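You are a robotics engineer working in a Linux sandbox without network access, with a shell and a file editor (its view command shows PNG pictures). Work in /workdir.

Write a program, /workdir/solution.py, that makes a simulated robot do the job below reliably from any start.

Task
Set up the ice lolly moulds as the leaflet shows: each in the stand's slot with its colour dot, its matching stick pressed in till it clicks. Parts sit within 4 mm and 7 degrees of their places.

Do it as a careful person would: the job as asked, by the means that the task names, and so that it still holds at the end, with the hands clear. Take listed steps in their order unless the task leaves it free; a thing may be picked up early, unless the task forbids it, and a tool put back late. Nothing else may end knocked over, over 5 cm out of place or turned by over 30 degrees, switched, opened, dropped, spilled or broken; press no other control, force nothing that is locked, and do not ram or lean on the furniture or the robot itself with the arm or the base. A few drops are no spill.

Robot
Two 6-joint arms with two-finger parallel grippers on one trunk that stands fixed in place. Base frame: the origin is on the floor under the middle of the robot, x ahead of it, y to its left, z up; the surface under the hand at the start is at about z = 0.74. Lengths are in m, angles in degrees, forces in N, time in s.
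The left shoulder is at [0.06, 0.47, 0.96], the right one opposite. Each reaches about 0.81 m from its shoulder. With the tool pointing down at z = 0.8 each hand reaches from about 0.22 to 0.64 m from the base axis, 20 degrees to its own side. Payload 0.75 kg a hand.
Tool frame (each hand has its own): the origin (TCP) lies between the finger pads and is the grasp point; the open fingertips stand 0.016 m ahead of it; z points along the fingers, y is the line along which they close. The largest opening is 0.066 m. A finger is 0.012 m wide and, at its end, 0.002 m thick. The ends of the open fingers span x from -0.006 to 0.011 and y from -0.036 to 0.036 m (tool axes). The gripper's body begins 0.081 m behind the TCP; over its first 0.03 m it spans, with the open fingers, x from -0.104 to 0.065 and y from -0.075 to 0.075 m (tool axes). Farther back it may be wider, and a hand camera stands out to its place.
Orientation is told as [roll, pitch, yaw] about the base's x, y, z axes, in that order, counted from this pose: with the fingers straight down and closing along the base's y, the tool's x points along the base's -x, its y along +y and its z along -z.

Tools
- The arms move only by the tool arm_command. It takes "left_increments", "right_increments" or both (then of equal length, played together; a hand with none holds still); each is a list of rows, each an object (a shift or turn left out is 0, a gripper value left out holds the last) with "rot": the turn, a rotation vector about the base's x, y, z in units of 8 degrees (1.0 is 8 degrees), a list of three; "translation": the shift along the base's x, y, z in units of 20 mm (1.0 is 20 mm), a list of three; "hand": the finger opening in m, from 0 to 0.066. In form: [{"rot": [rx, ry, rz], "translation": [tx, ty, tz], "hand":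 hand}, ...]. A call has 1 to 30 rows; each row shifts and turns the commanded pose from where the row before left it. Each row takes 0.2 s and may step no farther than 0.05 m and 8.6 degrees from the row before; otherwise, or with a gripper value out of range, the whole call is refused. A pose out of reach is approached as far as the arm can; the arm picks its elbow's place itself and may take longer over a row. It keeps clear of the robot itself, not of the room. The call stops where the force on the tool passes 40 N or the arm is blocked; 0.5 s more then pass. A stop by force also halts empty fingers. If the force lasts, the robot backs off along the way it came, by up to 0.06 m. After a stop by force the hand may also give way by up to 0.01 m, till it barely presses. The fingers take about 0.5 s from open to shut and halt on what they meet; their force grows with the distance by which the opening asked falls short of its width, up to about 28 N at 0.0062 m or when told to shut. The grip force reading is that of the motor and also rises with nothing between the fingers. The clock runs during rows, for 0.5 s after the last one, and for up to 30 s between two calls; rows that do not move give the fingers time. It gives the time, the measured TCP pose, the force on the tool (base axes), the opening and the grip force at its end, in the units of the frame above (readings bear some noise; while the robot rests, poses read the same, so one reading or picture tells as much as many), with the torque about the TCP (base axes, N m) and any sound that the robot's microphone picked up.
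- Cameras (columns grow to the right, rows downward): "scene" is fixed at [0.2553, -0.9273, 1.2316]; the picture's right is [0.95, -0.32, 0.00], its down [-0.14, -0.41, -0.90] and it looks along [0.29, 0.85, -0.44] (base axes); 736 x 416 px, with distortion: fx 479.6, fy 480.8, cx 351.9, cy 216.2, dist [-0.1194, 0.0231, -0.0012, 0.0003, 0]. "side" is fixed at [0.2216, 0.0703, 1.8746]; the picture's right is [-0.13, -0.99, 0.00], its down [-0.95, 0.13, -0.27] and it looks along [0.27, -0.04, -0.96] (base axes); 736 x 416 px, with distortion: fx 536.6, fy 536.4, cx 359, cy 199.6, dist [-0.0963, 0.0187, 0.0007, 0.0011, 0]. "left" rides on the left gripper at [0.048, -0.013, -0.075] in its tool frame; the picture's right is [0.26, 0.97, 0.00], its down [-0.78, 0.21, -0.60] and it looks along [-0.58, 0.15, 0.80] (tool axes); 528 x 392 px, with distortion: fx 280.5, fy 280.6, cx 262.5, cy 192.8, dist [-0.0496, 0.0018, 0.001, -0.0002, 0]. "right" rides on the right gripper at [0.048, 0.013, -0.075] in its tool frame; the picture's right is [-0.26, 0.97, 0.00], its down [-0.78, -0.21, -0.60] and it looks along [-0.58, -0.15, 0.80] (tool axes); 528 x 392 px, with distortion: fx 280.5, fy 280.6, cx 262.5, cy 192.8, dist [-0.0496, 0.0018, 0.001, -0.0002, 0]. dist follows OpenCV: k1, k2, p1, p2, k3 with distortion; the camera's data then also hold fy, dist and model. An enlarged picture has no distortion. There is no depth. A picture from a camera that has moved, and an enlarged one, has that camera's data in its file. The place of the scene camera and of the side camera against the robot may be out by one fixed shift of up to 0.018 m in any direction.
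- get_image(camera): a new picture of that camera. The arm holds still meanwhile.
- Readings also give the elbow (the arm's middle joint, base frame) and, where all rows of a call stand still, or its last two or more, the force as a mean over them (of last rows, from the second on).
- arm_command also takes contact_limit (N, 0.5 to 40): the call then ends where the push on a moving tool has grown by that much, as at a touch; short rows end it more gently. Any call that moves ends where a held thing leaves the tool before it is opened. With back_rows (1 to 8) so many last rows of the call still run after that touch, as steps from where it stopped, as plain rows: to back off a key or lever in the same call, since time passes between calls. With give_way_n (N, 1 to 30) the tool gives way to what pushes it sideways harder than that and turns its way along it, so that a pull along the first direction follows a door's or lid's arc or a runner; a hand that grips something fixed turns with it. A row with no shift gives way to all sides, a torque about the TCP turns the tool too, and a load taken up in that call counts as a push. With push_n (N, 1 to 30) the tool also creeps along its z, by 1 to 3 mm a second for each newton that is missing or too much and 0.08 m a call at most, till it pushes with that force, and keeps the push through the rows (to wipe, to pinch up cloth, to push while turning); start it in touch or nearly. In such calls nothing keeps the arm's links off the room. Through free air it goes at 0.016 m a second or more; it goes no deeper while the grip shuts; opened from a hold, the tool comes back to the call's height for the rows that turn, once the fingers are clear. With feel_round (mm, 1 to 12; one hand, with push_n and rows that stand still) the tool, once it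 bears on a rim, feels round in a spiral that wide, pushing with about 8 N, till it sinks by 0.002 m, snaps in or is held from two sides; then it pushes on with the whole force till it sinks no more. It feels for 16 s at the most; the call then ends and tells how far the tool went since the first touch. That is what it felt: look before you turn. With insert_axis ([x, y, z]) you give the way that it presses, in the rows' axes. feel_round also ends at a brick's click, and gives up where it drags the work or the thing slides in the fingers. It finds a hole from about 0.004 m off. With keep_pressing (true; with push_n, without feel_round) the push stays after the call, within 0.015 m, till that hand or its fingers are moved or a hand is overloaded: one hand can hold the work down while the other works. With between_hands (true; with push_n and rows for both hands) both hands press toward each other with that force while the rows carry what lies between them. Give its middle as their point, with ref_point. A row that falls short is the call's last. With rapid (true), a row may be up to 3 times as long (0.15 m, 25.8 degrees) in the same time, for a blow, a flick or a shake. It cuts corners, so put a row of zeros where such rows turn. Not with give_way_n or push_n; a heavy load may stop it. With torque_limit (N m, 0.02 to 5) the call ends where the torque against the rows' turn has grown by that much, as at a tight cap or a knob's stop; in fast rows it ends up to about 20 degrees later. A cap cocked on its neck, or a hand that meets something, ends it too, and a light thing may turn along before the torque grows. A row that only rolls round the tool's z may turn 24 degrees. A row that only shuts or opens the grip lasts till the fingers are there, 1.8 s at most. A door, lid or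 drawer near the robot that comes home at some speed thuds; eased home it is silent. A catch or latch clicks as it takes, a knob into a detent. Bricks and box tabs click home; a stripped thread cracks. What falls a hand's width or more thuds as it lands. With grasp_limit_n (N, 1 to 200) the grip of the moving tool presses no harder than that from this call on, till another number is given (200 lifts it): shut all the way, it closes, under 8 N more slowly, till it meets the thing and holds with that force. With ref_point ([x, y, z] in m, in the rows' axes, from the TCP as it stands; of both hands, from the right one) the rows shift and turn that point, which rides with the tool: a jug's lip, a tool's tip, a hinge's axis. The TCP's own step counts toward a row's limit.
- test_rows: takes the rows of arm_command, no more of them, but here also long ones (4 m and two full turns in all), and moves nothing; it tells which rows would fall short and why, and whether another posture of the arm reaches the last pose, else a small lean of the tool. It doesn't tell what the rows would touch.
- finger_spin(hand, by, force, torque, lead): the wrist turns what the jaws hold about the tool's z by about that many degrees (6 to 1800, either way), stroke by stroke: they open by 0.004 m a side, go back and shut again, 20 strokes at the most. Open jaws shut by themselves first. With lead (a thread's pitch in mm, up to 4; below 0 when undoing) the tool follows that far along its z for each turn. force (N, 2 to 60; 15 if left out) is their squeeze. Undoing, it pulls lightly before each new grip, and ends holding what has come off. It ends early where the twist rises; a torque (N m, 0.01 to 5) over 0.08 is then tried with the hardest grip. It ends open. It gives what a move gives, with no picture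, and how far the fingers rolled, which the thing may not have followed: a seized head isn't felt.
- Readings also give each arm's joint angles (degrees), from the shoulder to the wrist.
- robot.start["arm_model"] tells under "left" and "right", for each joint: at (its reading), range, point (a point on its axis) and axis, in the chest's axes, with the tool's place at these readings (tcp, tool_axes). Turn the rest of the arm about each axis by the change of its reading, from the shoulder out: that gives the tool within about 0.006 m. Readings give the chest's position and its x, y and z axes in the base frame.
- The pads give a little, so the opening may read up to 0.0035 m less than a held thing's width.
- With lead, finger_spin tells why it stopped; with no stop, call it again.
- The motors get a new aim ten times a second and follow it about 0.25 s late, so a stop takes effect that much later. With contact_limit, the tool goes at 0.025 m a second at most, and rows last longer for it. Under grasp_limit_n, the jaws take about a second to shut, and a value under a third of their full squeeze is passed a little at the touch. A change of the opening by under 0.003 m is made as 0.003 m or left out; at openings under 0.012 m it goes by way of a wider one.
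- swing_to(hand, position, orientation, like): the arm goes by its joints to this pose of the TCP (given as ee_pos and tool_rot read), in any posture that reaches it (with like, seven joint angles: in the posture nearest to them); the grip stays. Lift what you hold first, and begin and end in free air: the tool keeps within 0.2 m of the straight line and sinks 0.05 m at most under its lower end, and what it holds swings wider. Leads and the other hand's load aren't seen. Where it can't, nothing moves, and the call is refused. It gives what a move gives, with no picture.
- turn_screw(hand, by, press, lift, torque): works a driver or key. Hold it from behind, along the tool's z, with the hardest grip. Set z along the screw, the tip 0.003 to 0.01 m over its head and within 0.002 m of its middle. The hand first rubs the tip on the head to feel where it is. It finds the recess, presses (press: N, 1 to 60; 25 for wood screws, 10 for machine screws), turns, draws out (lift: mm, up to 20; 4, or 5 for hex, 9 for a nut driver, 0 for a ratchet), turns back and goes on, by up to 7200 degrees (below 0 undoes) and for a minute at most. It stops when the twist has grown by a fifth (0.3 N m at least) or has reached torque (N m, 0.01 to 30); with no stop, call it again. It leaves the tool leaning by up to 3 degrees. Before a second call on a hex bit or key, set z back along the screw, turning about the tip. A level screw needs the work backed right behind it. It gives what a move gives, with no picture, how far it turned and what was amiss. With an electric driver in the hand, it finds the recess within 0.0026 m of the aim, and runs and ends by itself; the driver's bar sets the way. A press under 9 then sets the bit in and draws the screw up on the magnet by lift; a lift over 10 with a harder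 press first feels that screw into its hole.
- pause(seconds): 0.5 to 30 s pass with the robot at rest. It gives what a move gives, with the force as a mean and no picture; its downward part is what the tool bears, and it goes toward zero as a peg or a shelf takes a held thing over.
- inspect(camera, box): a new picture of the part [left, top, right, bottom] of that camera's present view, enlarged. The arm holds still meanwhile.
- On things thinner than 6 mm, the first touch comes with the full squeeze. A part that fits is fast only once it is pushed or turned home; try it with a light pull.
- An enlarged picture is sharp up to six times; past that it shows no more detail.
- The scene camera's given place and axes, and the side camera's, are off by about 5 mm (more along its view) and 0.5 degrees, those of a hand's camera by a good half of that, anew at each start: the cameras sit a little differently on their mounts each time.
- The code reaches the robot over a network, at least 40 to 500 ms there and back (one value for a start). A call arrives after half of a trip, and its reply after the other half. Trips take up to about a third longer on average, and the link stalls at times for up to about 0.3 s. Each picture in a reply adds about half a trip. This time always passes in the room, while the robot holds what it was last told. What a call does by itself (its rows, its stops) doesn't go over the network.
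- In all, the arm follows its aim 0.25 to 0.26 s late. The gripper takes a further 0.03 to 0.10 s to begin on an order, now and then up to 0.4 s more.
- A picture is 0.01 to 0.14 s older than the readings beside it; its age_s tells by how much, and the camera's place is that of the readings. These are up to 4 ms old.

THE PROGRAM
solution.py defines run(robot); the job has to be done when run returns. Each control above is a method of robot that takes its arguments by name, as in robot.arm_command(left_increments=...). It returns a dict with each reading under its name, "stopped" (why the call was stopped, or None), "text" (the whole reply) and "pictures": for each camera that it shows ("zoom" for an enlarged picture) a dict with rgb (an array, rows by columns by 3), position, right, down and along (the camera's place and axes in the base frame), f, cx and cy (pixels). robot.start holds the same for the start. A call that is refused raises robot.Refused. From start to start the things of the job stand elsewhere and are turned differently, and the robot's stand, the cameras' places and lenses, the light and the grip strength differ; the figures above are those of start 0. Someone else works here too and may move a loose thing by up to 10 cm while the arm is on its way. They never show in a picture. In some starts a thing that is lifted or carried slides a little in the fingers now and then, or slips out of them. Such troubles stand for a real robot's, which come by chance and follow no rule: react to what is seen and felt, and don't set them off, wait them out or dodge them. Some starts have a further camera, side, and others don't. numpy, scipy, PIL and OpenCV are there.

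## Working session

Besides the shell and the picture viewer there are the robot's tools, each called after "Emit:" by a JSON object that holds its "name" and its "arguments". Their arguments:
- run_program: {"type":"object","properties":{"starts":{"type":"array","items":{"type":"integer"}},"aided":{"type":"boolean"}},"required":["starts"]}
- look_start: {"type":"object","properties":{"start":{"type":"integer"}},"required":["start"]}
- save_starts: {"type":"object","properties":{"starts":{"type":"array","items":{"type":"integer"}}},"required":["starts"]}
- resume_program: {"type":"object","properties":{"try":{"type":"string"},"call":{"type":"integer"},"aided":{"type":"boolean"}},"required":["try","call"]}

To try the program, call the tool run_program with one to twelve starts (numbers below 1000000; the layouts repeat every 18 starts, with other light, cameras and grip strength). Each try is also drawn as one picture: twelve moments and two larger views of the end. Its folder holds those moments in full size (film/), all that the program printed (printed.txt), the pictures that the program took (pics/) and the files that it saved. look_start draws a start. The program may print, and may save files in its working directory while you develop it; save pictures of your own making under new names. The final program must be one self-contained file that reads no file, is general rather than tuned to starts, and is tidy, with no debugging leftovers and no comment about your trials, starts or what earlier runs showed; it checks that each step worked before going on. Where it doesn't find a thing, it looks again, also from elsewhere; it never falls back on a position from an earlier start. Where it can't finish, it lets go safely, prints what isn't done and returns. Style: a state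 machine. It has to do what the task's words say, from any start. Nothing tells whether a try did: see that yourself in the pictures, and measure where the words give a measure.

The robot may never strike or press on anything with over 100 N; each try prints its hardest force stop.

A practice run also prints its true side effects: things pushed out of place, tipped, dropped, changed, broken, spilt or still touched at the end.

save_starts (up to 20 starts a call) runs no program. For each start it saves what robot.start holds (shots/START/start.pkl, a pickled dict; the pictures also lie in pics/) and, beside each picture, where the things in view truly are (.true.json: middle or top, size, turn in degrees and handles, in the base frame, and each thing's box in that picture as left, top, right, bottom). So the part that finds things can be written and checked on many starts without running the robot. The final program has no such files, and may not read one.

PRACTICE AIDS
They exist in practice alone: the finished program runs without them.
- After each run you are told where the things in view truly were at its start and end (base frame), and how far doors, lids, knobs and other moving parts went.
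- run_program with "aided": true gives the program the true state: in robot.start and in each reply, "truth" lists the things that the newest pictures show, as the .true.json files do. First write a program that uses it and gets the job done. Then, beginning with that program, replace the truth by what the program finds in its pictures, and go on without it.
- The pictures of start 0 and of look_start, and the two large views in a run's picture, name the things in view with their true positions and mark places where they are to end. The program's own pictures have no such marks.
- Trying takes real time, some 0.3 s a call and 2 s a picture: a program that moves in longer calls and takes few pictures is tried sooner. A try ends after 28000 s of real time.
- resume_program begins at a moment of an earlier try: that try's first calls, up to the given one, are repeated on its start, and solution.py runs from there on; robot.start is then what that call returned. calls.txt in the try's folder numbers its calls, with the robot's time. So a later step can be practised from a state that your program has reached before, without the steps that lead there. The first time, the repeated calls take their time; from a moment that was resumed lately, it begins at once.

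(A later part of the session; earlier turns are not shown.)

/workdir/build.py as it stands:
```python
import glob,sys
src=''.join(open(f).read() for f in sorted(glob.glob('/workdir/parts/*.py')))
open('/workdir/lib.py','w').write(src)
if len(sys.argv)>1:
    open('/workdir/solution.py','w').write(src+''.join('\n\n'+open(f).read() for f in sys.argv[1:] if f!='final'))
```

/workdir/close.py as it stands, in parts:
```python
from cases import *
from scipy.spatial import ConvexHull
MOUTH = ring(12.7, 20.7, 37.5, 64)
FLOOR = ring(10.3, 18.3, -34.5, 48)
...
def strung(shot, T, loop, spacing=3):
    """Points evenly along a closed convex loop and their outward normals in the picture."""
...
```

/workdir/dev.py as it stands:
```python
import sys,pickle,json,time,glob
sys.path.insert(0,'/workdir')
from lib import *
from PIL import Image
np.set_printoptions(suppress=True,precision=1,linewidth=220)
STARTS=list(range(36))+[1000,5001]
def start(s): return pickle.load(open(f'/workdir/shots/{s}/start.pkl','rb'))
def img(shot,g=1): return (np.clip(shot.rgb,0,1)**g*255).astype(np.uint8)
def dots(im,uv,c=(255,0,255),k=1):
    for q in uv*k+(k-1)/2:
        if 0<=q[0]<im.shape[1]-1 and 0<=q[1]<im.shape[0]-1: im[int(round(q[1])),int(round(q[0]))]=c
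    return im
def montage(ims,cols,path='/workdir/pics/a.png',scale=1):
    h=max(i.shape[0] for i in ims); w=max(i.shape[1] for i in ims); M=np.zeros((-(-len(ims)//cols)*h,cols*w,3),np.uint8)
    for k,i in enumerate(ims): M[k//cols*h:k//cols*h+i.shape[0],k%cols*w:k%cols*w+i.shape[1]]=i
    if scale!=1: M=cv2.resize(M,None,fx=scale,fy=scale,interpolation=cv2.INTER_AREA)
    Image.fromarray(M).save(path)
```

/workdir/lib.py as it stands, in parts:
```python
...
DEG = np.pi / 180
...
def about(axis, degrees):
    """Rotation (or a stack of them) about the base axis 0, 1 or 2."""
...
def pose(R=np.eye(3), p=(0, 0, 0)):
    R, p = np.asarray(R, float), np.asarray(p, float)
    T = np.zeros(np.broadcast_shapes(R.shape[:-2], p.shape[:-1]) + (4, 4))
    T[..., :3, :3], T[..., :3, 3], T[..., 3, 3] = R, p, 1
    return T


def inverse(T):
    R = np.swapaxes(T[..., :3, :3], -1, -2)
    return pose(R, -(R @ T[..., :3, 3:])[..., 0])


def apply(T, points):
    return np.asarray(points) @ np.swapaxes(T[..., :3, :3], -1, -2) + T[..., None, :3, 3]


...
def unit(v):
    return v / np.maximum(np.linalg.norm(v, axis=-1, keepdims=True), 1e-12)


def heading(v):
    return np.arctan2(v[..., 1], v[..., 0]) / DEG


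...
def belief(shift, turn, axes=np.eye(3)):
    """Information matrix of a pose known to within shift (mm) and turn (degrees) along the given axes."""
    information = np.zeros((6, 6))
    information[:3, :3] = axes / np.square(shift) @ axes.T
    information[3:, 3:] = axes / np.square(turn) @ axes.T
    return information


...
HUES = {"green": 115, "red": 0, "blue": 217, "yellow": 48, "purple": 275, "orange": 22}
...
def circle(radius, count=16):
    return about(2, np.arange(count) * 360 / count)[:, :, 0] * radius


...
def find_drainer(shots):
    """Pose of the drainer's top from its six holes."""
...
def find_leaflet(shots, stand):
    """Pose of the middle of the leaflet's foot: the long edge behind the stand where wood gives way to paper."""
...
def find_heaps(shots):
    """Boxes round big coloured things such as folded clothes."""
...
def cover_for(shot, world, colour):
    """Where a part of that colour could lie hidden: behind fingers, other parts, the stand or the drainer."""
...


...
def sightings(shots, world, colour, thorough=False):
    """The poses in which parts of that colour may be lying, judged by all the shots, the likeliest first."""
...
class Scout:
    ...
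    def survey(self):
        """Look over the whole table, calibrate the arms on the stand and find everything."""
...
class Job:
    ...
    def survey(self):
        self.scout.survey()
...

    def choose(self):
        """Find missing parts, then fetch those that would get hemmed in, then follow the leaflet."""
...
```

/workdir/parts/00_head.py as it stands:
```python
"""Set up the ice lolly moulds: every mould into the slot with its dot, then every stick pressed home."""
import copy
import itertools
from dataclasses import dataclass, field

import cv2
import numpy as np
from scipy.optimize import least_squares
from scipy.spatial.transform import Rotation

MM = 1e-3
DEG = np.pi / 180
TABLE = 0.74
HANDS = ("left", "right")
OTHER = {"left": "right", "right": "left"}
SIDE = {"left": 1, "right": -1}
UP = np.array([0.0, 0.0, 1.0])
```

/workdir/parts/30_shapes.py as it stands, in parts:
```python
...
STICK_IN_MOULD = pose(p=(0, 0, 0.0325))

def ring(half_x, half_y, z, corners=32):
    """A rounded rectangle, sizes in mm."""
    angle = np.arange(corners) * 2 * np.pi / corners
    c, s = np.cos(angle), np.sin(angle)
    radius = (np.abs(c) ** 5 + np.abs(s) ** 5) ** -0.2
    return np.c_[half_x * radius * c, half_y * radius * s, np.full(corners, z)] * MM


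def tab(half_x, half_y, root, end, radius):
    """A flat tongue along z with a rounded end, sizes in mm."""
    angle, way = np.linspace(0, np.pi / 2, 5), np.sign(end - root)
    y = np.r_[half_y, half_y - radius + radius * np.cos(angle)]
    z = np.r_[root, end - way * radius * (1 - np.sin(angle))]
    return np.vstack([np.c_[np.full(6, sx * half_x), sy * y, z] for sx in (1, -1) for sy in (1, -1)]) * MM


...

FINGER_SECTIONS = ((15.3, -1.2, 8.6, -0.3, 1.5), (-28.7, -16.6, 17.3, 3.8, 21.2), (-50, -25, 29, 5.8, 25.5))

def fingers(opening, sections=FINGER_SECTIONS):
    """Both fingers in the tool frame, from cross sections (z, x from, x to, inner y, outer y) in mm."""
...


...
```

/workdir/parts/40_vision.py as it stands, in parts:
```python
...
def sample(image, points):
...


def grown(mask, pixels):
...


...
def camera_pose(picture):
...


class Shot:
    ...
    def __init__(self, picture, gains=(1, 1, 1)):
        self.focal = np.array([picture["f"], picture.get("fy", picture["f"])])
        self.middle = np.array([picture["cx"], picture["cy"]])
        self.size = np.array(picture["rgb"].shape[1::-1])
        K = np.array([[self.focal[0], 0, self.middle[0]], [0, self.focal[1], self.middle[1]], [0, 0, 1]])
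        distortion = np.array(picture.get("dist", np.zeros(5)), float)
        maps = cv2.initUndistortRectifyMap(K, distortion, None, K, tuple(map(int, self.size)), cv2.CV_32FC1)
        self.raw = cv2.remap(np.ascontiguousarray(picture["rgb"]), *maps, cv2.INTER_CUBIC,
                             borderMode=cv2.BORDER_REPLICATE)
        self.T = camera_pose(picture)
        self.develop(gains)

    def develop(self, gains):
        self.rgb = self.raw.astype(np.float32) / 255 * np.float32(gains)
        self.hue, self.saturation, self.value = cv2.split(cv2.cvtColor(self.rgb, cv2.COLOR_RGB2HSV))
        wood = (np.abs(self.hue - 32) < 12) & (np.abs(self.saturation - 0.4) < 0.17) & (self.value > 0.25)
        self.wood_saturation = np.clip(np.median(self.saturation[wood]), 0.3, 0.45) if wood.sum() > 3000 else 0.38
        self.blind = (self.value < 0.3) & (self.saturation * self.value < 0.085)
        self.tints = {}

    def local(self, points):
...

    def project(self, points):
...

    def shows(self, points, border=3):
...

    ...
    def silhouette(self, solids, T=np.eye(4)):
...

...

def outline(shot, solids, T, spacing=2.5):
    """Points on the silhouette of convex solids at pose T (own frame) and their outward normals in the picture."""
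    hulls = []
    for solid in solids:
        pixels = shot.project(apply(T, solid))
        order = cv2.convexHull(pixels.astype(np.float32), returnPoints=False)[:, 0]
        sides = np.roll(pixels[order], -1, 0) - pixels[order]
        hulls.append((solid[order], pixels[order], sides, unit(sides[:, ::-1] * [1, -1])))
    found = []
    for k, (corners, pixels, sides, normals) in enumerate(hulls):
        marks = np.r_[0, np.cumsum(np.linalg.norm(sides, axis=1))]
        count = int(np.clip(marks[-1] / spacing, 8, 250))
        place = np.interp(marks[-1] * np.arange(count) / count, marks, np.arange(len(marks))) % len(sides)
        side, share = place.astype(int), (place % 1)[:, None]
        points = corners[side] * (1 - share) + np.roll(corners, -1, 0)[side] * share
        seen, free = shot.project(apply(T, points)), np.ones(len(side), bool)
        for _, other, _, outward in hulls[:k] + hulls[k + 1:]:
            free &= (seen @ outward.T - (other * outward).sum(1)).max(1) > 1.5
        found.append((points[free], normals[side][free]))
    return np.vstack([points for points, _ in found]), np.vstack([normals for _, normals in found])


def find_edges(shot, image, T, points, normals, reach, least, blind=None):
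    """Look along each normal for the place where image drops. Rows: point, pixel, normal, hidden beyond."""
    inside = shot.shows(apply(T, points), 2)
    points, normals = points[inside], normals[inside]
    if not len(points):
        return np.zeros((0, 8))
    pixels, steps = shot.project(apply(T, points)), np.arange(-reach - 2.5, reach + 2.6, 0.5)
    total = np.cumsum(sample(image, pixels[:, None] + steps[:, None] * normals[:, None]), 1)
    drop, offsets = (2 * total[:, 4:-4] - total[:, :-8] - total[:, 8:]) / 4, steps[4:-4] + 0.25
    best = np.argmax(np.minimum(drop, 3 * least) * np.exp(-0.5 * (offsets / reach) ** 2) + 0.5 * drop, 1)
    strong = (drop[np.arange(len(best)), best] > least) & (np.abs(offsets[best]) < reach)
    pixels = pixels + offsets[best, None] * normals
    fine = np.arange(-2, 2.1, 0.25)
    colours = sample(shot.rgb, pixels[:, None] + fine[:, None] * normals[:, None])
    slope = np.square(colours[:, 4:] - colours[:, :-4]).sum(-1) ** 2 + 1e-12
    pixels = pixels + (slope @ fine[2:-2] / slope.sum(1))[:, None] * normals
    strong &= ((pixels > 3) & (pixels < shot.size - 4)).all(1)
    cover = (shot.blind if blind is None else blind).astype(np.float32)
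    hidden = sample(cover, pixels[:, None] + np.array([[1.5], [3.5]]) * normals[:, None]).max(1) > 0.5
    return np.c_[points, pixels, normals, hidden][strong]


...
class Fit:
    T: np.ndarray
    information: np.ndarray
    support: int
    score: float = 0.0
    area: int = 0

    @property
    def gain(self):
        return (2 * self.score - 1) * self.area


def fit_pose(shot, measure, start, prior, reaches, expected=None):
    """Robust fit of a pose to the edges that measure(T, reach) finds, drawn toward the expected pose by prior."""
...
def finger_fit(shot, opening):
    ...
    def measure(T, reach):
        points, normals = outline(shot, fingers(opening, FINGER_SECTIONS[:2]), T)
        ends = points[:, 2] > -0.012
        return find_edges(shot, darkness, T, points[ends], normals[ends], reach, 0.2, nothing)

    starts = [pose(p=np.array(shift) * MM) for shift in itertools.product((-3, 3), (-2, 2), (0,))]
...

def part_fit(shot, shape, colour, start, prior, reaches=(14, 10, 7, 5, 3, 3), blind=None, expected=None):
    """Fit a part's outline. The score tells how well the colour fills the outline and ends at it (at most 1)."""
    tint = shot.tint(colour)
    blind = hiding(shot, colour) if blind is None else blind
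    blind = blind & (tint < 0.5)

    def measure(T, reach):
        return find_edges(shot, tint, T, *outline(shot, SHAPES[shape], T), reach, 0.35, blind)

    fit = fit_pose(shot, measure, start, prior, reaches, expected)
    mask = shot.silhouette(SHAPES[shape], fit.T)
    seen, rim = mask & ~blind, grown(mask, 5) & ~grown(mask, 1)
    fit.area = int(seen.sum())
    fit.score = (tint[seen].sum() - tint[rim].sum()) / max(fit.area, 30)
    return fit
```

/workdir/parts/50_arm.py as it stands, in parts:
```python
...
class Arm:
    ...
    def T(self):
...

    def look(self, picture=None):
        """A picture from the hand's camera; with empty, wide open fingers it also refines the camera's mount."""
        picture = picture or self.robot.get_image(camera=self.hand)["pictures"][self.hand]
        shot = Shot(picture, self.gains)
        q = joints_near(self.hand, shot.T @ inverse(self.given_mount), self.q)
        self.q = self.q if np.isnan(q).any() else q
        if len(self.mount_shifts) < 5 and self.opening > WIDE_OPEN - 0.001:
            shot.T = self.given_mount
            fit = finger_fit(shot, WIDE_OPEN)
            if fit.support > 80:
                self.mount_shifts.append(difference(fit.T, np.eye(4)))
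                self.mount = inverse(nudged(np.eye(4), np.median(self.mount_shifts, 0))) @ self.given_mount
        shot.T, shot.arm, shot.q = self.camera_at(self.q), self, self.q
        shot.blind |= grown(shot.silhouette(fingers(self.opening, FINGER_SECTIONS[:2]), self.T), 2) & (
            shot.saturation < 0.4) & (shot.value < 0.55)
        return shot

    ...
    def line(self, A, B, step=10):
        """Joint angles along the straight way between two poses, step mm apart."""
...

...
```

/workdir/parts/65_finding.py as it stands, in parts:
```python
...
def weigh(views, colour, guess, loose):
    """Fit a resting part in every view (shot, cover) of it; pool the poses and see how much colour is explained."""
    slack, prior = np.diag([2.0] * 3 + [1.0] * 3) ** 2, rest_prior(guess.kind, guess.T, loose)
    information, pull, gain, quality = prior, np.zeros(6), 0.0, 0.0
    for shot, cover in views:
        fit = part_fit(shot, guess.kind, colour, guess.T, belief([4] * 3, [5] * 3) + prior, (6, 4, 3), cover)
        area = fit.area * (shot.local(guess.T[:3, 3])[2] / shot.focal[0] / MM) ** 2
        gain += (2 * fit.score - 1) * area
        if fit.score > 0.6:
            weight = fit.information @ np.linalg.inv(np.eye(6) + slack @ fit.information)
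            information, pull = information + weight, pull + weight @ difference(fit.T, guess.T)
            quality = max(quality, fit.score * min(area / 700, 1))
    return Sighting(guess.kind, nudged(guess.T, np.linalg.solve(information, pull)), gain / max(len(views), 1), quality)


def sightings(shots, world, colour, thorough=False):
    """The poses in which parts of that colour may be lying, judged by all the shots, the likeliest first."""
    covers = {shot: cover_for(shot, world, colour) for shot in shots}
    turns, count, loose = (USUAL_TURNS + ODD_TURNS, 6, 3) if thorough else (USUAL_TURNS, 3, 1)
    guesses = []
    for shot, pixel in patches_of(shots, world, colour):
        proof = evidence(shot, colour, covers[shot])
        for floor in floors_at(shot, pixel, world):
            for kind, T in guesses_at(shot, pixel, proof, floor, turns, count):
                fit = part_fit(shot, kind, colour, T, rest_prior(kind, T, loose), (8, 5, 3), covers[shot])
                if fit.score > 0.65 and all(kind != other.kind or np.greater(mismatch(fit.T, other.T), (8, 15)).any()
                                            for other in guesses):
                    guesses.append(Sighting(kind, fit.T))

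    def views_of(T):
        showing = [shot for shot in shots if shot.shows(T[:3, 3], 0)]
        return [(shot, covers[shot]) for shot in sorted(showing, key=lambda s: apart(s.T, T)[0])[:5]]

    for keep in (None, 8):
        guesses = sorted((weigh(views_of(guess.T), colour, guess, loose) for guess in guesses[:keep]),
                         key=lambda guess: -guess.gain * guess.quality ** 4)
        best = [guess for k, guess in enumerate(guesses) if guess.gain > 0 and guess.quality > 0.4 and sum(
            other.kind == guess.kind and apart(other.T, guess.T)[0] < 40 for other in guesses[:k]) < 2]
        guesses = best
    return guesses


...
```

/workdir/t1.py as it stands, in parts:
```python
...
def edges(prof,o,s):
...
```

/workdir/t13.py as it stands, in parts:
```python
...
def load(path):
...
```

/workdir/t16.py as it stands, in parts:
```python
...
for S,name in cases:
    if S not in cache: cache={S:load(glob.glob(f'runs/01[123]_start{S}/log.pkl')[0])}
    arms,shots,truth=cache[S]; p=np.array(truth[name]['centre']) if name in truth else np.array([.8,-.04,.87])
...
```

```bash
cd /workdir && cp -r parts parts_v2 && cat t13.py all13.sh
```

```text
from dev import *
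class Fake:
    def __init__(s,r): s.start=r
def load(path):
    log=pickle.load(open(path,'rb')); R=Fake(log[0][2]); arms={h:Arm(R,h) for h in HANDS}; shots=[]; truth={}
    for n,k,r in log:
        for t in r.get('truth',[]): truth[t['name']]=t
        if 'left_ee_pos' in r:
            for a in arms.values(): a.take(r)
        for h in HANDS:
            if h in r.get('pictures',{}): shots.append(arms[h].look(r['pictures'][h]))
    for a in arms.values(): a.balance([s for s in shots if s.arm is a][1:8]); [s.develop(a.gains) for s in [s for s in shots if s.arm is a][8:]]
    return arms,shots[2:],truth
def survey(arms,shots):
    w=World(); row=max(map(dot_row,shots[::-1]),key=len); w.order=[c for c,_ in row]
    w.stand=calibrate(arms.values(),shots,w.order,stand_from(row,w.order)); return w,None
if __name__=='__main__':
  for path in sorted(glob.glob('runs/01[123]_start*/log.pkl')):
    S=int(path.split('start')[1].split('/')[0])
    if len(sys.argv)>1 and str(S) not in sys.argv[1:]: continue
    t0=time.time(); arms,shots,truth=load(path); w,cal=survey(arms,shots); t1=time.time()
    w.drainer=find_drainer(shots); w.leaflet=find_leaflet(shots,w.stand); w.heaps=find_heaps(shots); t2=time.time()
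    def err(T,name,yaw0=0):
        if T is None: return None
        t=truth.get(name); return t and np.r_[(T[:2,3]-t['centre'][:2])/MM,wrapped(2*(heading(T[:,0])-t['yaw']+yaw0))/2]
    st=truth['lolly stand']; G=pose(about(2,st['yaw']),np.array(st['centre'])+[0,0,.022])@inverse(w.stand); g=lambda T: None if T is None else G@T
    out=[]
    for c in HUES:
        f=find_pair(shots,w,c)
        for kind in SOLIDS:
            t=truth[f'{c} lolly {kind}']
            if kind not in f: out.append(f'MISSING {c} {kind}'); continue
            w.parts[kind,c].T=f[kind]; T=G@f[kind]; e=(T[:3,3]-t['centre'])/MM; dt=np.arccos(T[2,2])/DEG-t['tilt']; dy=wrapped(2*(heading(T[:,0])-t['yaw']))/2
            if np.linalg.norm(e)>9 or abs(dt)>7 or abs(dy)>18: out.append(f"{c[0]}{kind[0]} {np.linalg.norm(e):.0f}/{dt:.0f}/{dy:.0f}")
    print(S,'drainer',err(g(w.drainer),'grey drainer',90),w.leaflet is not None,' | '.join(out),f'  t {time.time()-t2:.0f}',flush=True)
    pickle.dump((w,{h:a.errors for h,a in arms.items()}),open(f'worlds/{S%18}.pkl','wb'))
export OMP_NUM_THREADS=1; python t13.py 18 19 20 21 22 23 24 25 26 > o1.txt 2>&1 & python t13.py 27 28 29 30 31 32 33 34 35 > o2.txt 2>&1; wait; cat o1.txt o2.txt
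```

```bash
cd /workdir && python - <<'EOF'
s=open('parts/00_head.py').read()
s=s.replace("from scipy.spatial.transform","from scipy.spatial import ConvexHull\nfrom scipy.spatial.transform")
open('parts/00_head.py','w').write(s)
s=open('parts/30_shapes.py').read()
a=s.index("def tab("); b=s.index("FINGER_SECTIONS = ")
s=s[:a]+'''def tab(half_x, root, end, radius, bevel):
    """A flat tongue with a rounded end, from root to end (half width, z); sizes in mm."""
    angle, way = np.linspace(0, np.pi / 2, 5), np.sign(end[1] - root[1])
    corners = []
    for x, inset in {(half_x, bevel), (half_x - bevel, 0)}:
        y = np.r_[root[0] - inset, end[0] - radius + (radius - inset) * np.cos(angle)]
        z = np.r_[root[1], end[1] - way * (radius - (radius - inset) * np.sin(angle))]
        corners += [np.c_[np.full(6, sx * x), sy * y, z] for sx in (1, -1) for sy in (1, -1)]
    return np.vstack(corners) * MM


def faces(solid):
    return np.unique(ConvexHull(solid).equations.round(6), axis=0)


RIM, FOOT, FLANGE = ring(15.5, 23.5, 37.5), ring(11.5, 19.5, -37.5), ring(17.8, 25.8, 5)
MOUTH, INNER_FLOOR = ring(12.7, 20.7, 37.5), ring(10.3, 18.3, -34.5)
SOLIDS = {
    "mould": [np.vstack([RIM, FOOT])],
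    "stick": [np.vstack([FLANGE, ring(17.8, 25.8, 8), ring(16.7, 24.7, 9)]),
              np.vstack([ring(12, 20.2, 5), ring(10.7, 19, -1), ring(10, 18, -2)]),
              tab(5, (8.7, 9), (11.5, 46.5), 8.8, 1.2), tab(1.5, (5.2, -2), (5.2, -46.7), 5, 0)],
}
SHAPES = {**SOLIDS, "seated mould": [np.vstack([RIM, ring(13.5, 21.5, 0)])]}
SHAPES["seated stick"] = [apply(inverse(STICK_IN_MOULD), SHAPES["seated mould"][0]), *SOLIDS["stick"][::2]]
FACES = {shape: [faces(solid) for solid in solids] for shape, solids in SHAPES.items()}
CREASES = {"mould": [RIM, FOOT], "stick": [FLANGE], "seated mould": [RIM], "seated stick": []}

'''+s[b:]
s=s.replace("corners=32","corners=40")
open('parts/30_shapes.py','w').write(s)

s=open('parts/40_vision.py').read()
a=s.index("def outline("); b=s.index("def find_edges(")
s=s[:a]+'''def strung(shot, T, loop):
    """Points evenly along a closed convex loop at pose T. Rows: point, pixel, outward normal in the picture."""
    pixels = shot.project(apply(T, loop))
    sides = np.roll(pixels, -1, 0) - pixels
    normals = unit(sides[:, ::-1] * [1, -1])
    normals *= np.sign((normals * (pixels - pixels.mean(0))).sum())
    marks = np.r_[0, np.cumsum(np.linalg.norm(sides, axis=1))]
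    count = int(np.clip(marks[-1] / 2.5, 8, 200))
    place = np.interp(marks[-1] * np.arange(count) / count, marks, np.arange(len(marks))) % len(sides)
    side, share = place.astype(int), (place % 1)[:, None]
    points = loop[side] * (1 - share) + np.roll(loop, -1, 0)[side] * share
    return np.c_[points, shot.project(apply(T, points)), normals[side]]


def outline(shot, T, solid):
    order = cv2.convexHull(shot.project(apply(T, solid)).astype(np.float32), returnPoints=False)[:, 0]
    return strung(shot, T, solid[order])


def depth_in(loop, line):
    """How many pixels deep the points of one strung line show inside another."""
    return ((loop[:, 3:5] * loop[:, 5:7]).sum(1) - line[:, 3:5] @ loop[:, 5:7].T).min(1)


def screened(eye, points, hulls, margin):
    """Which points have one of the convex hulls, grown by the margin, between them and the eye."""
    hidden = np.zeros(len(points), bool)
    for planes in hulls:
        near, far = (at @ planes[:, :3].T + planes[:, 3] - margin for at in (eye, points))
        share = near / np.where(near == far, 1e-12, near - far)
        enter = np.where(near > 0, np.where(far < 0, share, np.inf), 0).max(1)
        hidden |= enter < np.where((near <= 0) & (far > 0), share, 1).min(1)
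    return hidden


def lines_of(shot, shape, T):
    """The strung edges of a shape that the shot can show, with their sort: 0 outline, 1 crease, 2 step into shade."""
    eye, outlines = apply(inverse(T), shot.T[None, :3, 3])[0], [outline(shot, T, solid) for solid in SHAPES[shape]]
    creases = [strung(shot, T, loop) for loop in CREASES[shape]]
    lines = np.vstack(outlines + creases)
    depths = np.array([depth_in(loop, lines) for loop in outlines])
    distinct = (np.arange(len(lines)) < sum(map(len, outlines))) | (np.abs(depths).min(0) > 2.5)
    lines = np.c_[lines, depths.max(0) > 1.5][distinct & ~screened(eye, lines[:, :3], FACES[shape], -0.0003)]
    if "mould" in shape and unit(eye - RIM.mean(0))[2] > 0.25:
        mouth, floor = strung(shot, T, MOUTH), strung(shot, T, INNER_FLOOR)
        hollow = np.vstack([mouth, floor[depth_in(mouth, floor) > 2.5]])
        lines = np.vstack([lines, np.c_[hollow, np.full(len(hollow), 2)]])
    points = apply(T, lines[:, :3])
    return lines[shot.shows(points, 4) & ~screened(shot.T[:3, 3], points, shot.screens, 0.0005)]


'''+s[b:]
s=s.replace('''        points, normals = outline(shot, fingers(opening, FINGER_SECTIONS[:2]), T)
        ends = points[:, 2] > -0.012
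        return find_edges(shot, darkness, T, points[ends], normals[ends], reach, 0.2, nothing)
''','''        lines = np.vstack([outline(shot, T, finger) for finger in fingers(opening, FINGER_SECTIONS[:2])])
        ends = lines[lines[:, 2] > -0.012]
        return find_edges(shot, darkness, T, ends[:, :3], ends[:, 5:], reach, 0.2, nothing)
''')
s=s.replace('''        self.T = camera_pose(picture)
        self.develop''','''        self.T, self.screens = camera_pose(picture), []
        self.develop''')
s=s.replace('''        self.hue, self.saturation''','''        self.soft = cv2.GaussianBlur(np.sqrt(self.rgb + 0.02), (0, 0), 0.6)
        self.hue, self.saturation''')
s=s.replace("    area: int = 0\n","    length: float = 0.0\n").replace("(2 * self.score - 1) * self.area","(2 * self.score - 1) * self.length")
a=s.index("def part_fit(")
s=s[:a]+'''def match_lines(shot, colour, cover, lines, reach):
    """For each strung point: how far out the likeliest edge lies, and whether there is one, it is hidden,
    something hides what is beyond it, and the colour runs on past it."""
    pixels, normals, sort = lines[:, None, 3:5], lines[:, None, 5:7], lines[:, 7]
    steps = np.arange(-reach - 2.5, reach + 2.6, 0.5)
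    across, along = pixels + steps[:, None] * normals, 1.2 * normals[..., ::-1] * [1, -1]
    one, two = sample(shot.soft, across + along), sample(shot.soft, across - along)
    rise = ((one + two)[:, 6:-2] - (one + two)[:, 2:-6]) / 4
    slopes, skew = np.linalg.norm(rise, axis=-1), np.linalg.norm(one - two, axis=-1)[:, 5:-5] / 2.4
    before, slope, after = slopes[:, :-2], slopes[:, 1:-1], slopes[:, 2:]
    tints = sample(shot.tint(colour), across)
    inside, outside = tints[:, :-10], tints[:, 10:]
    either = np.maximum(inside, outside)
    likely = np.choose(sort[:, None].astype(int), [(0.35 + 0.65 * inside) * (1 - 0.9 * outside), 0.6 * either,
                                                   (0.35 + 0.65 * either) * (rise.sum(-1)[:, 1:-1] > 0)])
    peak = (slope >= before) & (slope > after) & (slope > 0.006) & (skew < 0.7 * slope)
    merit = peak * likely * slope / (slope + 0.03) * np.exp(-0.5 * (steps[5:-5] / reach) ** 2)
    best = np.arange(len(lines)), merit.argmax(1)
    found = merit[best] > 0.03
    offset = found * (steps[5 + best[1]] + (after - before)[best] / np.maximum(2 * slope - before - after, 1e-9)[best] / 4)
    covered = sample(cover, pixels + (offset[:, None] + [-2.5, 2.5])[..., None] * normals) > 0.5
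    hidden = np.choose(sort.astype(int), [covered[:, 0] & (inside.max(1) < 0.5), covered.any(1), False])
    return offset, found, hidden, (sort == 0) & covered[:, 1], (sort == 0) & (tints[:, -6:].min(1) > 0.5)


def part_fit(shot, shape, colour, start, prior, reaches, cover, expected=None):
    """Fit a part's edges. The score tells what share of them the picture bears out, and length is theirs in mm."""
    tint = shot.tint(colour)
    cover = (cover & (tint < 0.5)).astype(np.float32)

    def measure(T, reach):
        lines = lines_of(shot, shape, T)
        if not len(lines):
            return lines
        offset, found, hidden, beyond, _ = match_lines(shot, colour, cover, lines, reach)
        lines[:, 3:5] += offset[:, None] * lines[:, 5:7]
        return np.c_[lines[:, :7], beyond & ONESIDED][found & ~hidden]

    fit = fit_pose(shot, measure, start, prior, reaches, expected)
    lines, face = lines_of(shot, shape, fit.T), shot.silhouette(SHAPES[shape], fit.T) & (cover < 0.5)
    if len(lines) and face.any():
        offset, found, hidden, _, leak = match_lines(shot, colour, cover, lines, 2)
        weight = np.where(lines[:, 7] == 1, 0.5, 1) * ~hidden
        borne_out = (weight @ (found & (np.abs(offset) < 1.2)) - leak.sum()) / max(weight.sum(), 10)
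        fit.score = borne_out * min(0.4 + 1.2 * tint[face].mean(), 1)
        fit.length = weight.sum() * 2.5 * shot.local(fit.T[:3, 3])[2] / shot.focal[0] / MM
    return fit
ONESIDED=True
'''
open('parts/40_vision.py','w').write(s)
s=open('parts/50_arm.py').read()
s=s.replace('''        shot.blind |= grown(shot.silhouette(fingers''','''        shot.screens = [faces(apply(self.T, finger)) for finger in fingers(self.opening)]
        shot.blind |= grown(shot.silhouette(fingers''')
open('parts/50_arm.py','w').write(s)
s=open('parts/65_finding.py').read()
s=s.replace('''        area = fit.area * (shot.local(guess.T[:3, 3])[2] / shot.focal[0] / MM) ** 2
        gain += (2 * fit.score - 1) * area
''','''        gain += fit.gain
''').replace("fit.score * min(area / 700, 1)","fit.score * min(fit.length / 120, 1)").replace("(6, 4, 3), cover","(6, 4, 3, 2), cover").replace("(8, 5, 3), covers","(8, 5, 3, 2), covers").replace("if fit.score > 0.65 and","if fit.score > 0.55 and")
open('parts/65_finding.py','w').write(s)
EOF
python build.py && time bash all13.sh
```

```text
18 drainer [-1.   0.9 -0.5] True    t 12
19 drainer [ 1.7 -0.3  0.3] True gm 3/177/0   t 15
20 drainer [-0.1  1.   0.1] True gm 3/178/-0   t 14
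21 drainer [ 0.1  0.  -0.5] True MISSING orange stick   t 13
22 drainer [-0.2 -0.2 -0. ] True MISSING blue stick   t 13
23 drainer [2.  1.2 0.3] True    t 15
24 drainer [ 1.4 -0.7 -0.9] True    t 12
25 drainer [-3.3  1.3 -0.5] True bs 3/1/-20 | om 4/178/1   t 13
26 drainer [-0.8  0.1  0.4] True    t 11
27 drainer [-3.6 -0.9  0.1] True rm 4/177/-0 | ys 5/12/1   t 11
28 drainer [ 1.4 -0.3 -0.1] True ym 3/177/-1   t 10
29 drainer [2.  0.1 0.2] True    t 14
30 drainer [1.1 1.1 0.1] True MISSING orange mould   t 15
31 drainer None True    t 12
32 drainer [0.3 0.4 0.5] True    t 13
33 drainer [0.3 1.2 0.3] True rm 5/177/0 | MISSING purple stick   t 14
34 drainer [-0.9  0.5  0.1] True gm 3/178/1 | pm 4/178/-0 | ps 1/-0/18   t 12
35 drainer [-0.   1.3 -0.4] True MISSING purple mould   t 12
real	2m56.170s
user	5m45.891s
sys	0m1.934s
```

```bash
cd /workdir && cat > t23.py <<'EOF'
from t13 import *
import lib
ims=[]
for a in sys.argv[1:]:
    S,ck=a.split(':'); c=[h for h in HUES if h[0]==ck[0]][0]; kind={'m':'mould','s':'stick'}[ck[1]]
    arms,shots,truth=load(glob.glob(f'runs/01[123]_start{S}/log.pkl')[0]); w,_=survey(arms,shots)
    w.drainer=find_drainer(shots); w.leaflet=find_leaflet(shots,w.stand); w.heaps=find_heaps(shots)
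    st=truth['lolly stand']; G=pose(about(2,st['yaw']),np.array(st['centre'])+[0,0,.022])@inverse(w.stand)
    t=truth[f'{c} lolly {kind}']; p=apply(inverse(G),np.array([t['centre']]))[0]
    print(a,'true',p*1e3,t['tilt'],t['yaw'])
    found=sightings(shots,w,c)
    for g in found[:6]: print('   ',g.kind,g.T[:3,3]*1e3,f"tilt {np.arccos(g.T[2,2])/DEG:.0f} yaw {heading(g.T[:,0]):.0f} gain {g.gain:.0f} q {g.quality:.2f}")
    near=[g for g in found if np.linalg.norm(g.T[:3,3]-p)<.03]
    T=pose(about(2,t['yaw'])@about(1,t['tilt']),p)
    vs=sorted([s for s in shots if s.shows(p,0)],key=lambda s:np.linalg.norm(s.T[:3,3]-p))[:5]
    for s in vs:
        cov=cover_for(s,w,c); f=max([part_fit(s,kind,c,T@H,belief([4]*3,[5]*3),(6,4,3,2),cov) for H in pose(about(2,[0,90]))],key=lambda f:f.gain); L=lines_of(s,kind,f.T)
        px=s.project(p); z=5; A=np.array([[z,0,150-z*px[0]],[0,z,150-z*px[1]]])*[[.6],[.6]]+[[0,0,60],[0,0,60]]; im=cv2.warpAffine(img(s),A,(300,300),flags=cv2.INTER_CUBIC)
        if len(L):
            o,fo,h,_,lk=match_lines(s,c,(cov&(s.tint(c)<.5)).astype(np.float32),L,2)
            for q,m,hh,l in zip(L[:,3:5]@A[:,:2].T+A[:,2],fo&(abs(o)<1.2),h,lk): cv2.circle(im,tuple(np.round(q).astype(int).tolist()),1,(0,0,255) if hh else (255,255,0) if l else (0,255,0) if m else (255,0,255),-1)
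        cv2.putText(im,f'{a} {f.score:.2f} {f.length:.0f}',(3,14),0,.45,(0,255,255),1); ims.append(im)
    ims+=[ims[-1]*0]*(5-len(vs))
montage(ims,5)
EOF
python t23.py 19:gm 25:om 30:om 35:pm
```

```text
19:gm true [634.8 537.9 777. ] 0 -109.0
    mould [635.8 540.7 778.5] tilt 177 yaw -109 gain 99 q 1.00
    mould [635.  538.8 778. ] tilt 0 yaw 70 gain 155 q 0.86
    stick [ 625.2 -382.9  759. ] tilt 109 yaw 83 gain 152 q 0.84
25:om true [601.8 347.7 785. ] 0 -124.0
    mould [604.9 349.8 784.6] tilt 178 yaw -122 gain 70 q 1.00
    mould [605.2 346.7 785.1] tilt 178 yaw -125 gain 81 q 0.91
    stick [ 423.2 -186.5  760.5] tilt 107 yaw 0 gain 51 q 0.80
    stick [611.8 584.4 766.3] tilt 113 yaw 157 gain 13 q 0.60
30:om true [432.7 335.8 754. ] 87 -6.0
    stick [460.  -64.2 759.6] tilt 109 yaw 147 gain 142 q 0.86
35:pm true [311.2 377.9 777. ] 0 66.0
    stick [592.6  47.5 759.9] tilt 109 yaw -179 gain 186 q 0.92
    stick [604.   47.2 756.9] tilt 76 yaw -179 gain 27 q 0.71
```

View /workdir/pics/a.png

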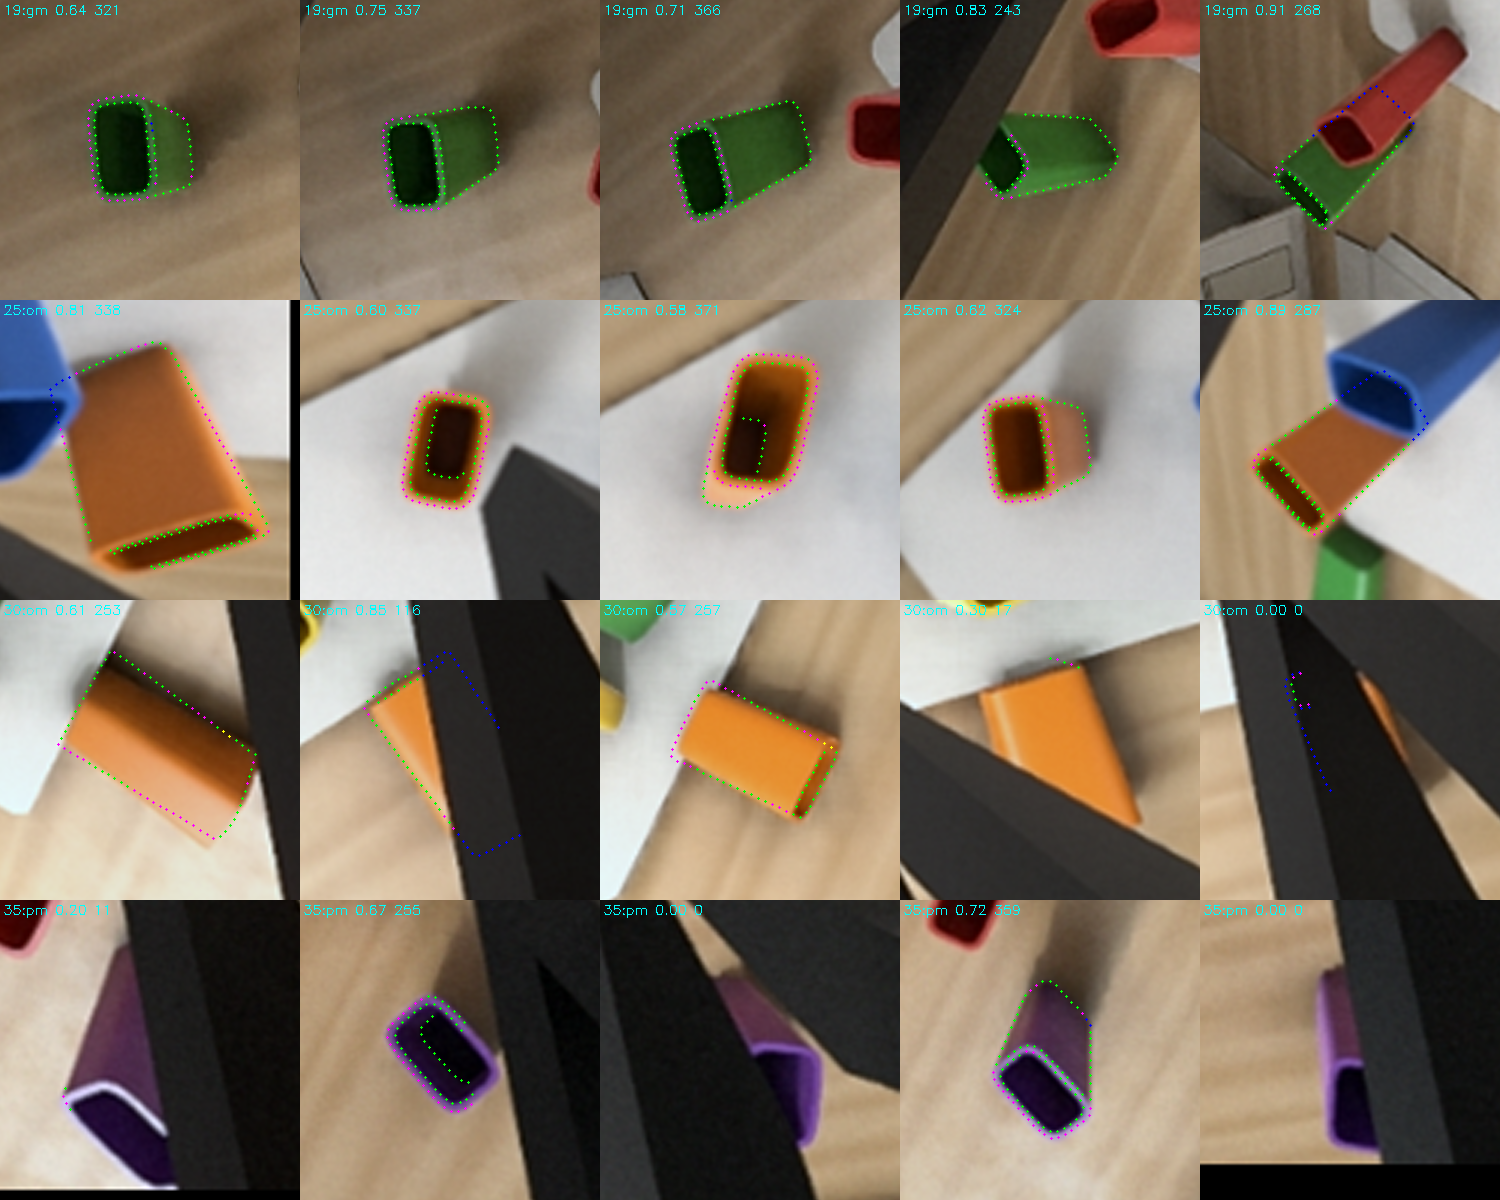

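```bash
cd /workdir && python - <<'EOF'
s=open('parts/40_vision.py').read()
a=s.index("def match_lines("); 
s=s[:a]+'''def match_lines(shot, colour, cover, lines, reach):
    """For each strung point: how far out its likeliest edge lies (NaN for none), whether the picture bears the point
    out (1), does not (0) or shows the colour running on past it (-1), and whether it is hidden."""
    pixels, normals, sort = lines[:, None, 3:5], lines[:, None, 5:7], lines[:, 7].astype(int)
    steps = np.arange(-reach - 1.5, reach + 1.6, 0.5)
    across, along = pixels + steps[:, None] * normals, 1.2 * normals[..., ::-1] * [1, -1]
    one, two = sample(shot.soft, across + along), sample(shot.soft, across - along)
    rise = ((one + two)[:, 4:] - (one + two)[:, :-4]) / 4
    slopes, skew = np.linalg.norm(rise, axis=-1), np.linalg.norm(one - two, axis=-1)[:, 3:-3] / 2.4
    before, slope, after, offsets = slopes[:, :-2], slopes[:, 1:-1], slopes[:, 2:], steps[3:-3]
    tints = sample(shot.tint(colour), across)
    inside, outside = tints[:, :-6], tints[:, 6:]
    either = np.maximum(inside, outside)
    likely = np.choose(sort[:, None], [(0.35 + 0.65 * inside) * (1 - 0.85 * outside), 0.6 * either,
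                                       (0.35 + 0.65 * either) * (rise.sum(-1)[:, 1:-1] > 0)])
    peak = (slope >= before) & (slope > after) & (slope > 0.006) & (skew < 0.7 * slope)
    merit = peak * likely * slope / (slope + 0.03) * np.exp(-0.5 * (offsets / reach) ** 2)
    best = np.arange(len(lines)), merit.argmax(1)
    offset = offsets[best[1]] + (after - before)[best] / np.maximum(2 * slope - before - after, 1e-9)[best] / 4
    borne_out = ((merit > 0.03) | ((inside - outside > 0.7) & (sort[:, None] == 0)))[:, np.abs(offsets) <= 1].any(1)
    leak = (sort == 0) & (tints[:, -4:].min(1) > 0.5)
    found = merit[best] > 0.03
    covered = sample(cover, pixels + ((offset * found)[:, None] + [-2.5, 2.5])[..., None] * normals) > 0.5
    hidden = np.choose(sort, [covered[:, 0] & (inside.max(1) < 0.5), covered.any(1), False])
    return np.where(found, offset, np.nan), np.where(leak, -1, borne_out), hidden, (sort == 0) & covered[:, 1]


def part_fit(shot, shape, colour, start, prior, reaches, cover, expected=None):
    """Fit a part's edges. The score tells what share of them the picture bears out, and length is theirs in mm."""
    tint = shot.tint(colour)
    cover = (cover & (tint < 0.5)).astype(np.float32)

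    def measure(T, reach):
        lines = lines_of(shot, shape, T)
        if not len(lines):
            return lines
        offset, _, hidden, beyond = match_lines(shot, colour, cover, lines, reach)
        lines[:, 3:5] += offset[:, None] * lines[:, 5:7]
        return np.c_[lines[:, :7], beyond & ONESIDED][np.isfinite(offset) & ~hidden]

    fit = fit_pose(shot, measure, start, prior, reaches, expected)
    lines, face = lines_of(shot, shape, fit.T), shot.silhouette(SHAPES[shape], fit.T) & (cover < 0.5)
    if len(lines) and face.any():
        _, verdicts, hidden, _ = match_lines(shot, colour, cover, lines, 2)
        weight = np.where(lines[:, 7] == 1, 0.5, 1) * ~hidden
        fit.score = weight @ verdicts / max(weight.sum(), 10) * min(0.4 + 1.2 * tint[face].mean(), 1)
        fit.length = weight.sum() * 2.5 * shot.local(fit.T[:3, 3])[2] / shot.focal[0] / MM
    return fit
ONESIDED=True
'''
open('parts/40_vision.py','w').write(s)
s=open('parts/65_finding.py').read()
s=s.replace("guess.quality ** 4","guess.quality")
open('parts/65_finding.py','w').write(s)
s=open('t23.py').read()
s=s.replace("o,fo,h,_,lk=match_lines","o,v,h,_=match_lines").replace("fo&(abs(o)<1.2),h,lk","v>0,h,v<0")
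open('t23.py','w').write(s)
EOF
python build.py && time bash all13.sh
```

```text
18 drainer [-1.   0.9 -0.5] True MISSING orange stick   t 11
19 drainer [ 1.7 -0.3  0.3] True MISSING orange stick   t 14
20 drainer [-0.1  1.   0.1] True ys 1/-22/4   t 13
21 drainer [ 0.1  0.  -0.5] True MISSING orange stick   t 12
22 drainer [-0.2 -0.2 -0. ] True MISSING blue stick   t 12
23 drainer [2.  1.2 0.3] True    t 14
24 drainer [ 1.4 -0.7 -0.9] True    t 10
25 drainer [-3.3  1.3 -0.5] True bs 3/1/-20 | os 6/-10/14   t 12
26 drainer [-0.8  0.1  0.4] True    t 10
27 drainer [-3.6 -0.9  0.1] True ys 3/10/-6   t 11
28 drainer [ 1.4 -0.3 -0.1] True MISSING green stick | ym 3/177/-1   t 10
29 drainer [2.  0.1 0.2] True    t 12
30 drainer [1.1 1.1 0.1] True MISSING orange mould   t 13
31 drainer None True    t 11
32 drainer [0.3 0.4 0.5] True    t 11
33 drainer [0.3 1.2 0.3] True MISSING purple stick | os 3/-28/4   t 13
34 drainer [-0.9  0.5  0.1] True    t 11
35 drainer [-0.   1.3 -0.4] True pm 422/87/-70 | ps 13/-33/3   t 13
real	2m40.078s
user	5m14.358s
sys	0m1.686s
```

```bash
cd /workdir && python - <<'EOF'
s=open('t23.py').read()
s=s.replace("T=pose(about(2,t['yaw'])@about(1,t['tilt']),p)","Ts=[pose(about(2,t['yaw']+y)@about(1,t['tilt'])@about(2,r),p) for y in (0,90,180,270) for r in (0,90)]").replace("part_fit(s,kind,c,T@H,belief([4]*3,[5]*3),(6,4,3,2),cov) for H in pose(about(2,[0,90]))","part_fit(s,kind,c,T,belief([4]*3,[5]*3),(6,4,3,2),cov) for T in Ts")
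open('t23.py','w').write(s)
EOF
python t23.py 18:os 28:gs 30:om 35:pm
```

```text
18:os true [ 682.9 -329.8  759. ] 97 162.0
    mould [473.  244.  783.9] tilt 0 yaw 46 gain 208 q 0.99
    mould [475.1 245.9 783.8] tilt 177 yaw -133 gain 10 q 0.83
28:gs true [385.2 -86.  759. ] 99 36.0
    mould [603.2 359.5 785.2] tilt 0 yaw 53 gain 263 q 0.95
    mould [602.1 359.1 787.4] tilt 179 yaw -127 gain 93 q 0.94
30:om true [432.7 335.8 754. ] 87 -6.0
    stick [460.  -64.2 759.7] tilt 109 yaw 147 gain 157 q 0.87
35:pm true [311.2 377.9 777. ] 0 66.0
    stick [592.6  47.5 759.9] tilt 109 yaw -179 gain 207 q 0.98
    stick [603.9  47.2 757. ] tilt 76 yaw -178 gain 37 q 0.78
    mould [572.8  48.1 753.6] tilt 87 yaw -5 gain 25 q 0.73
```

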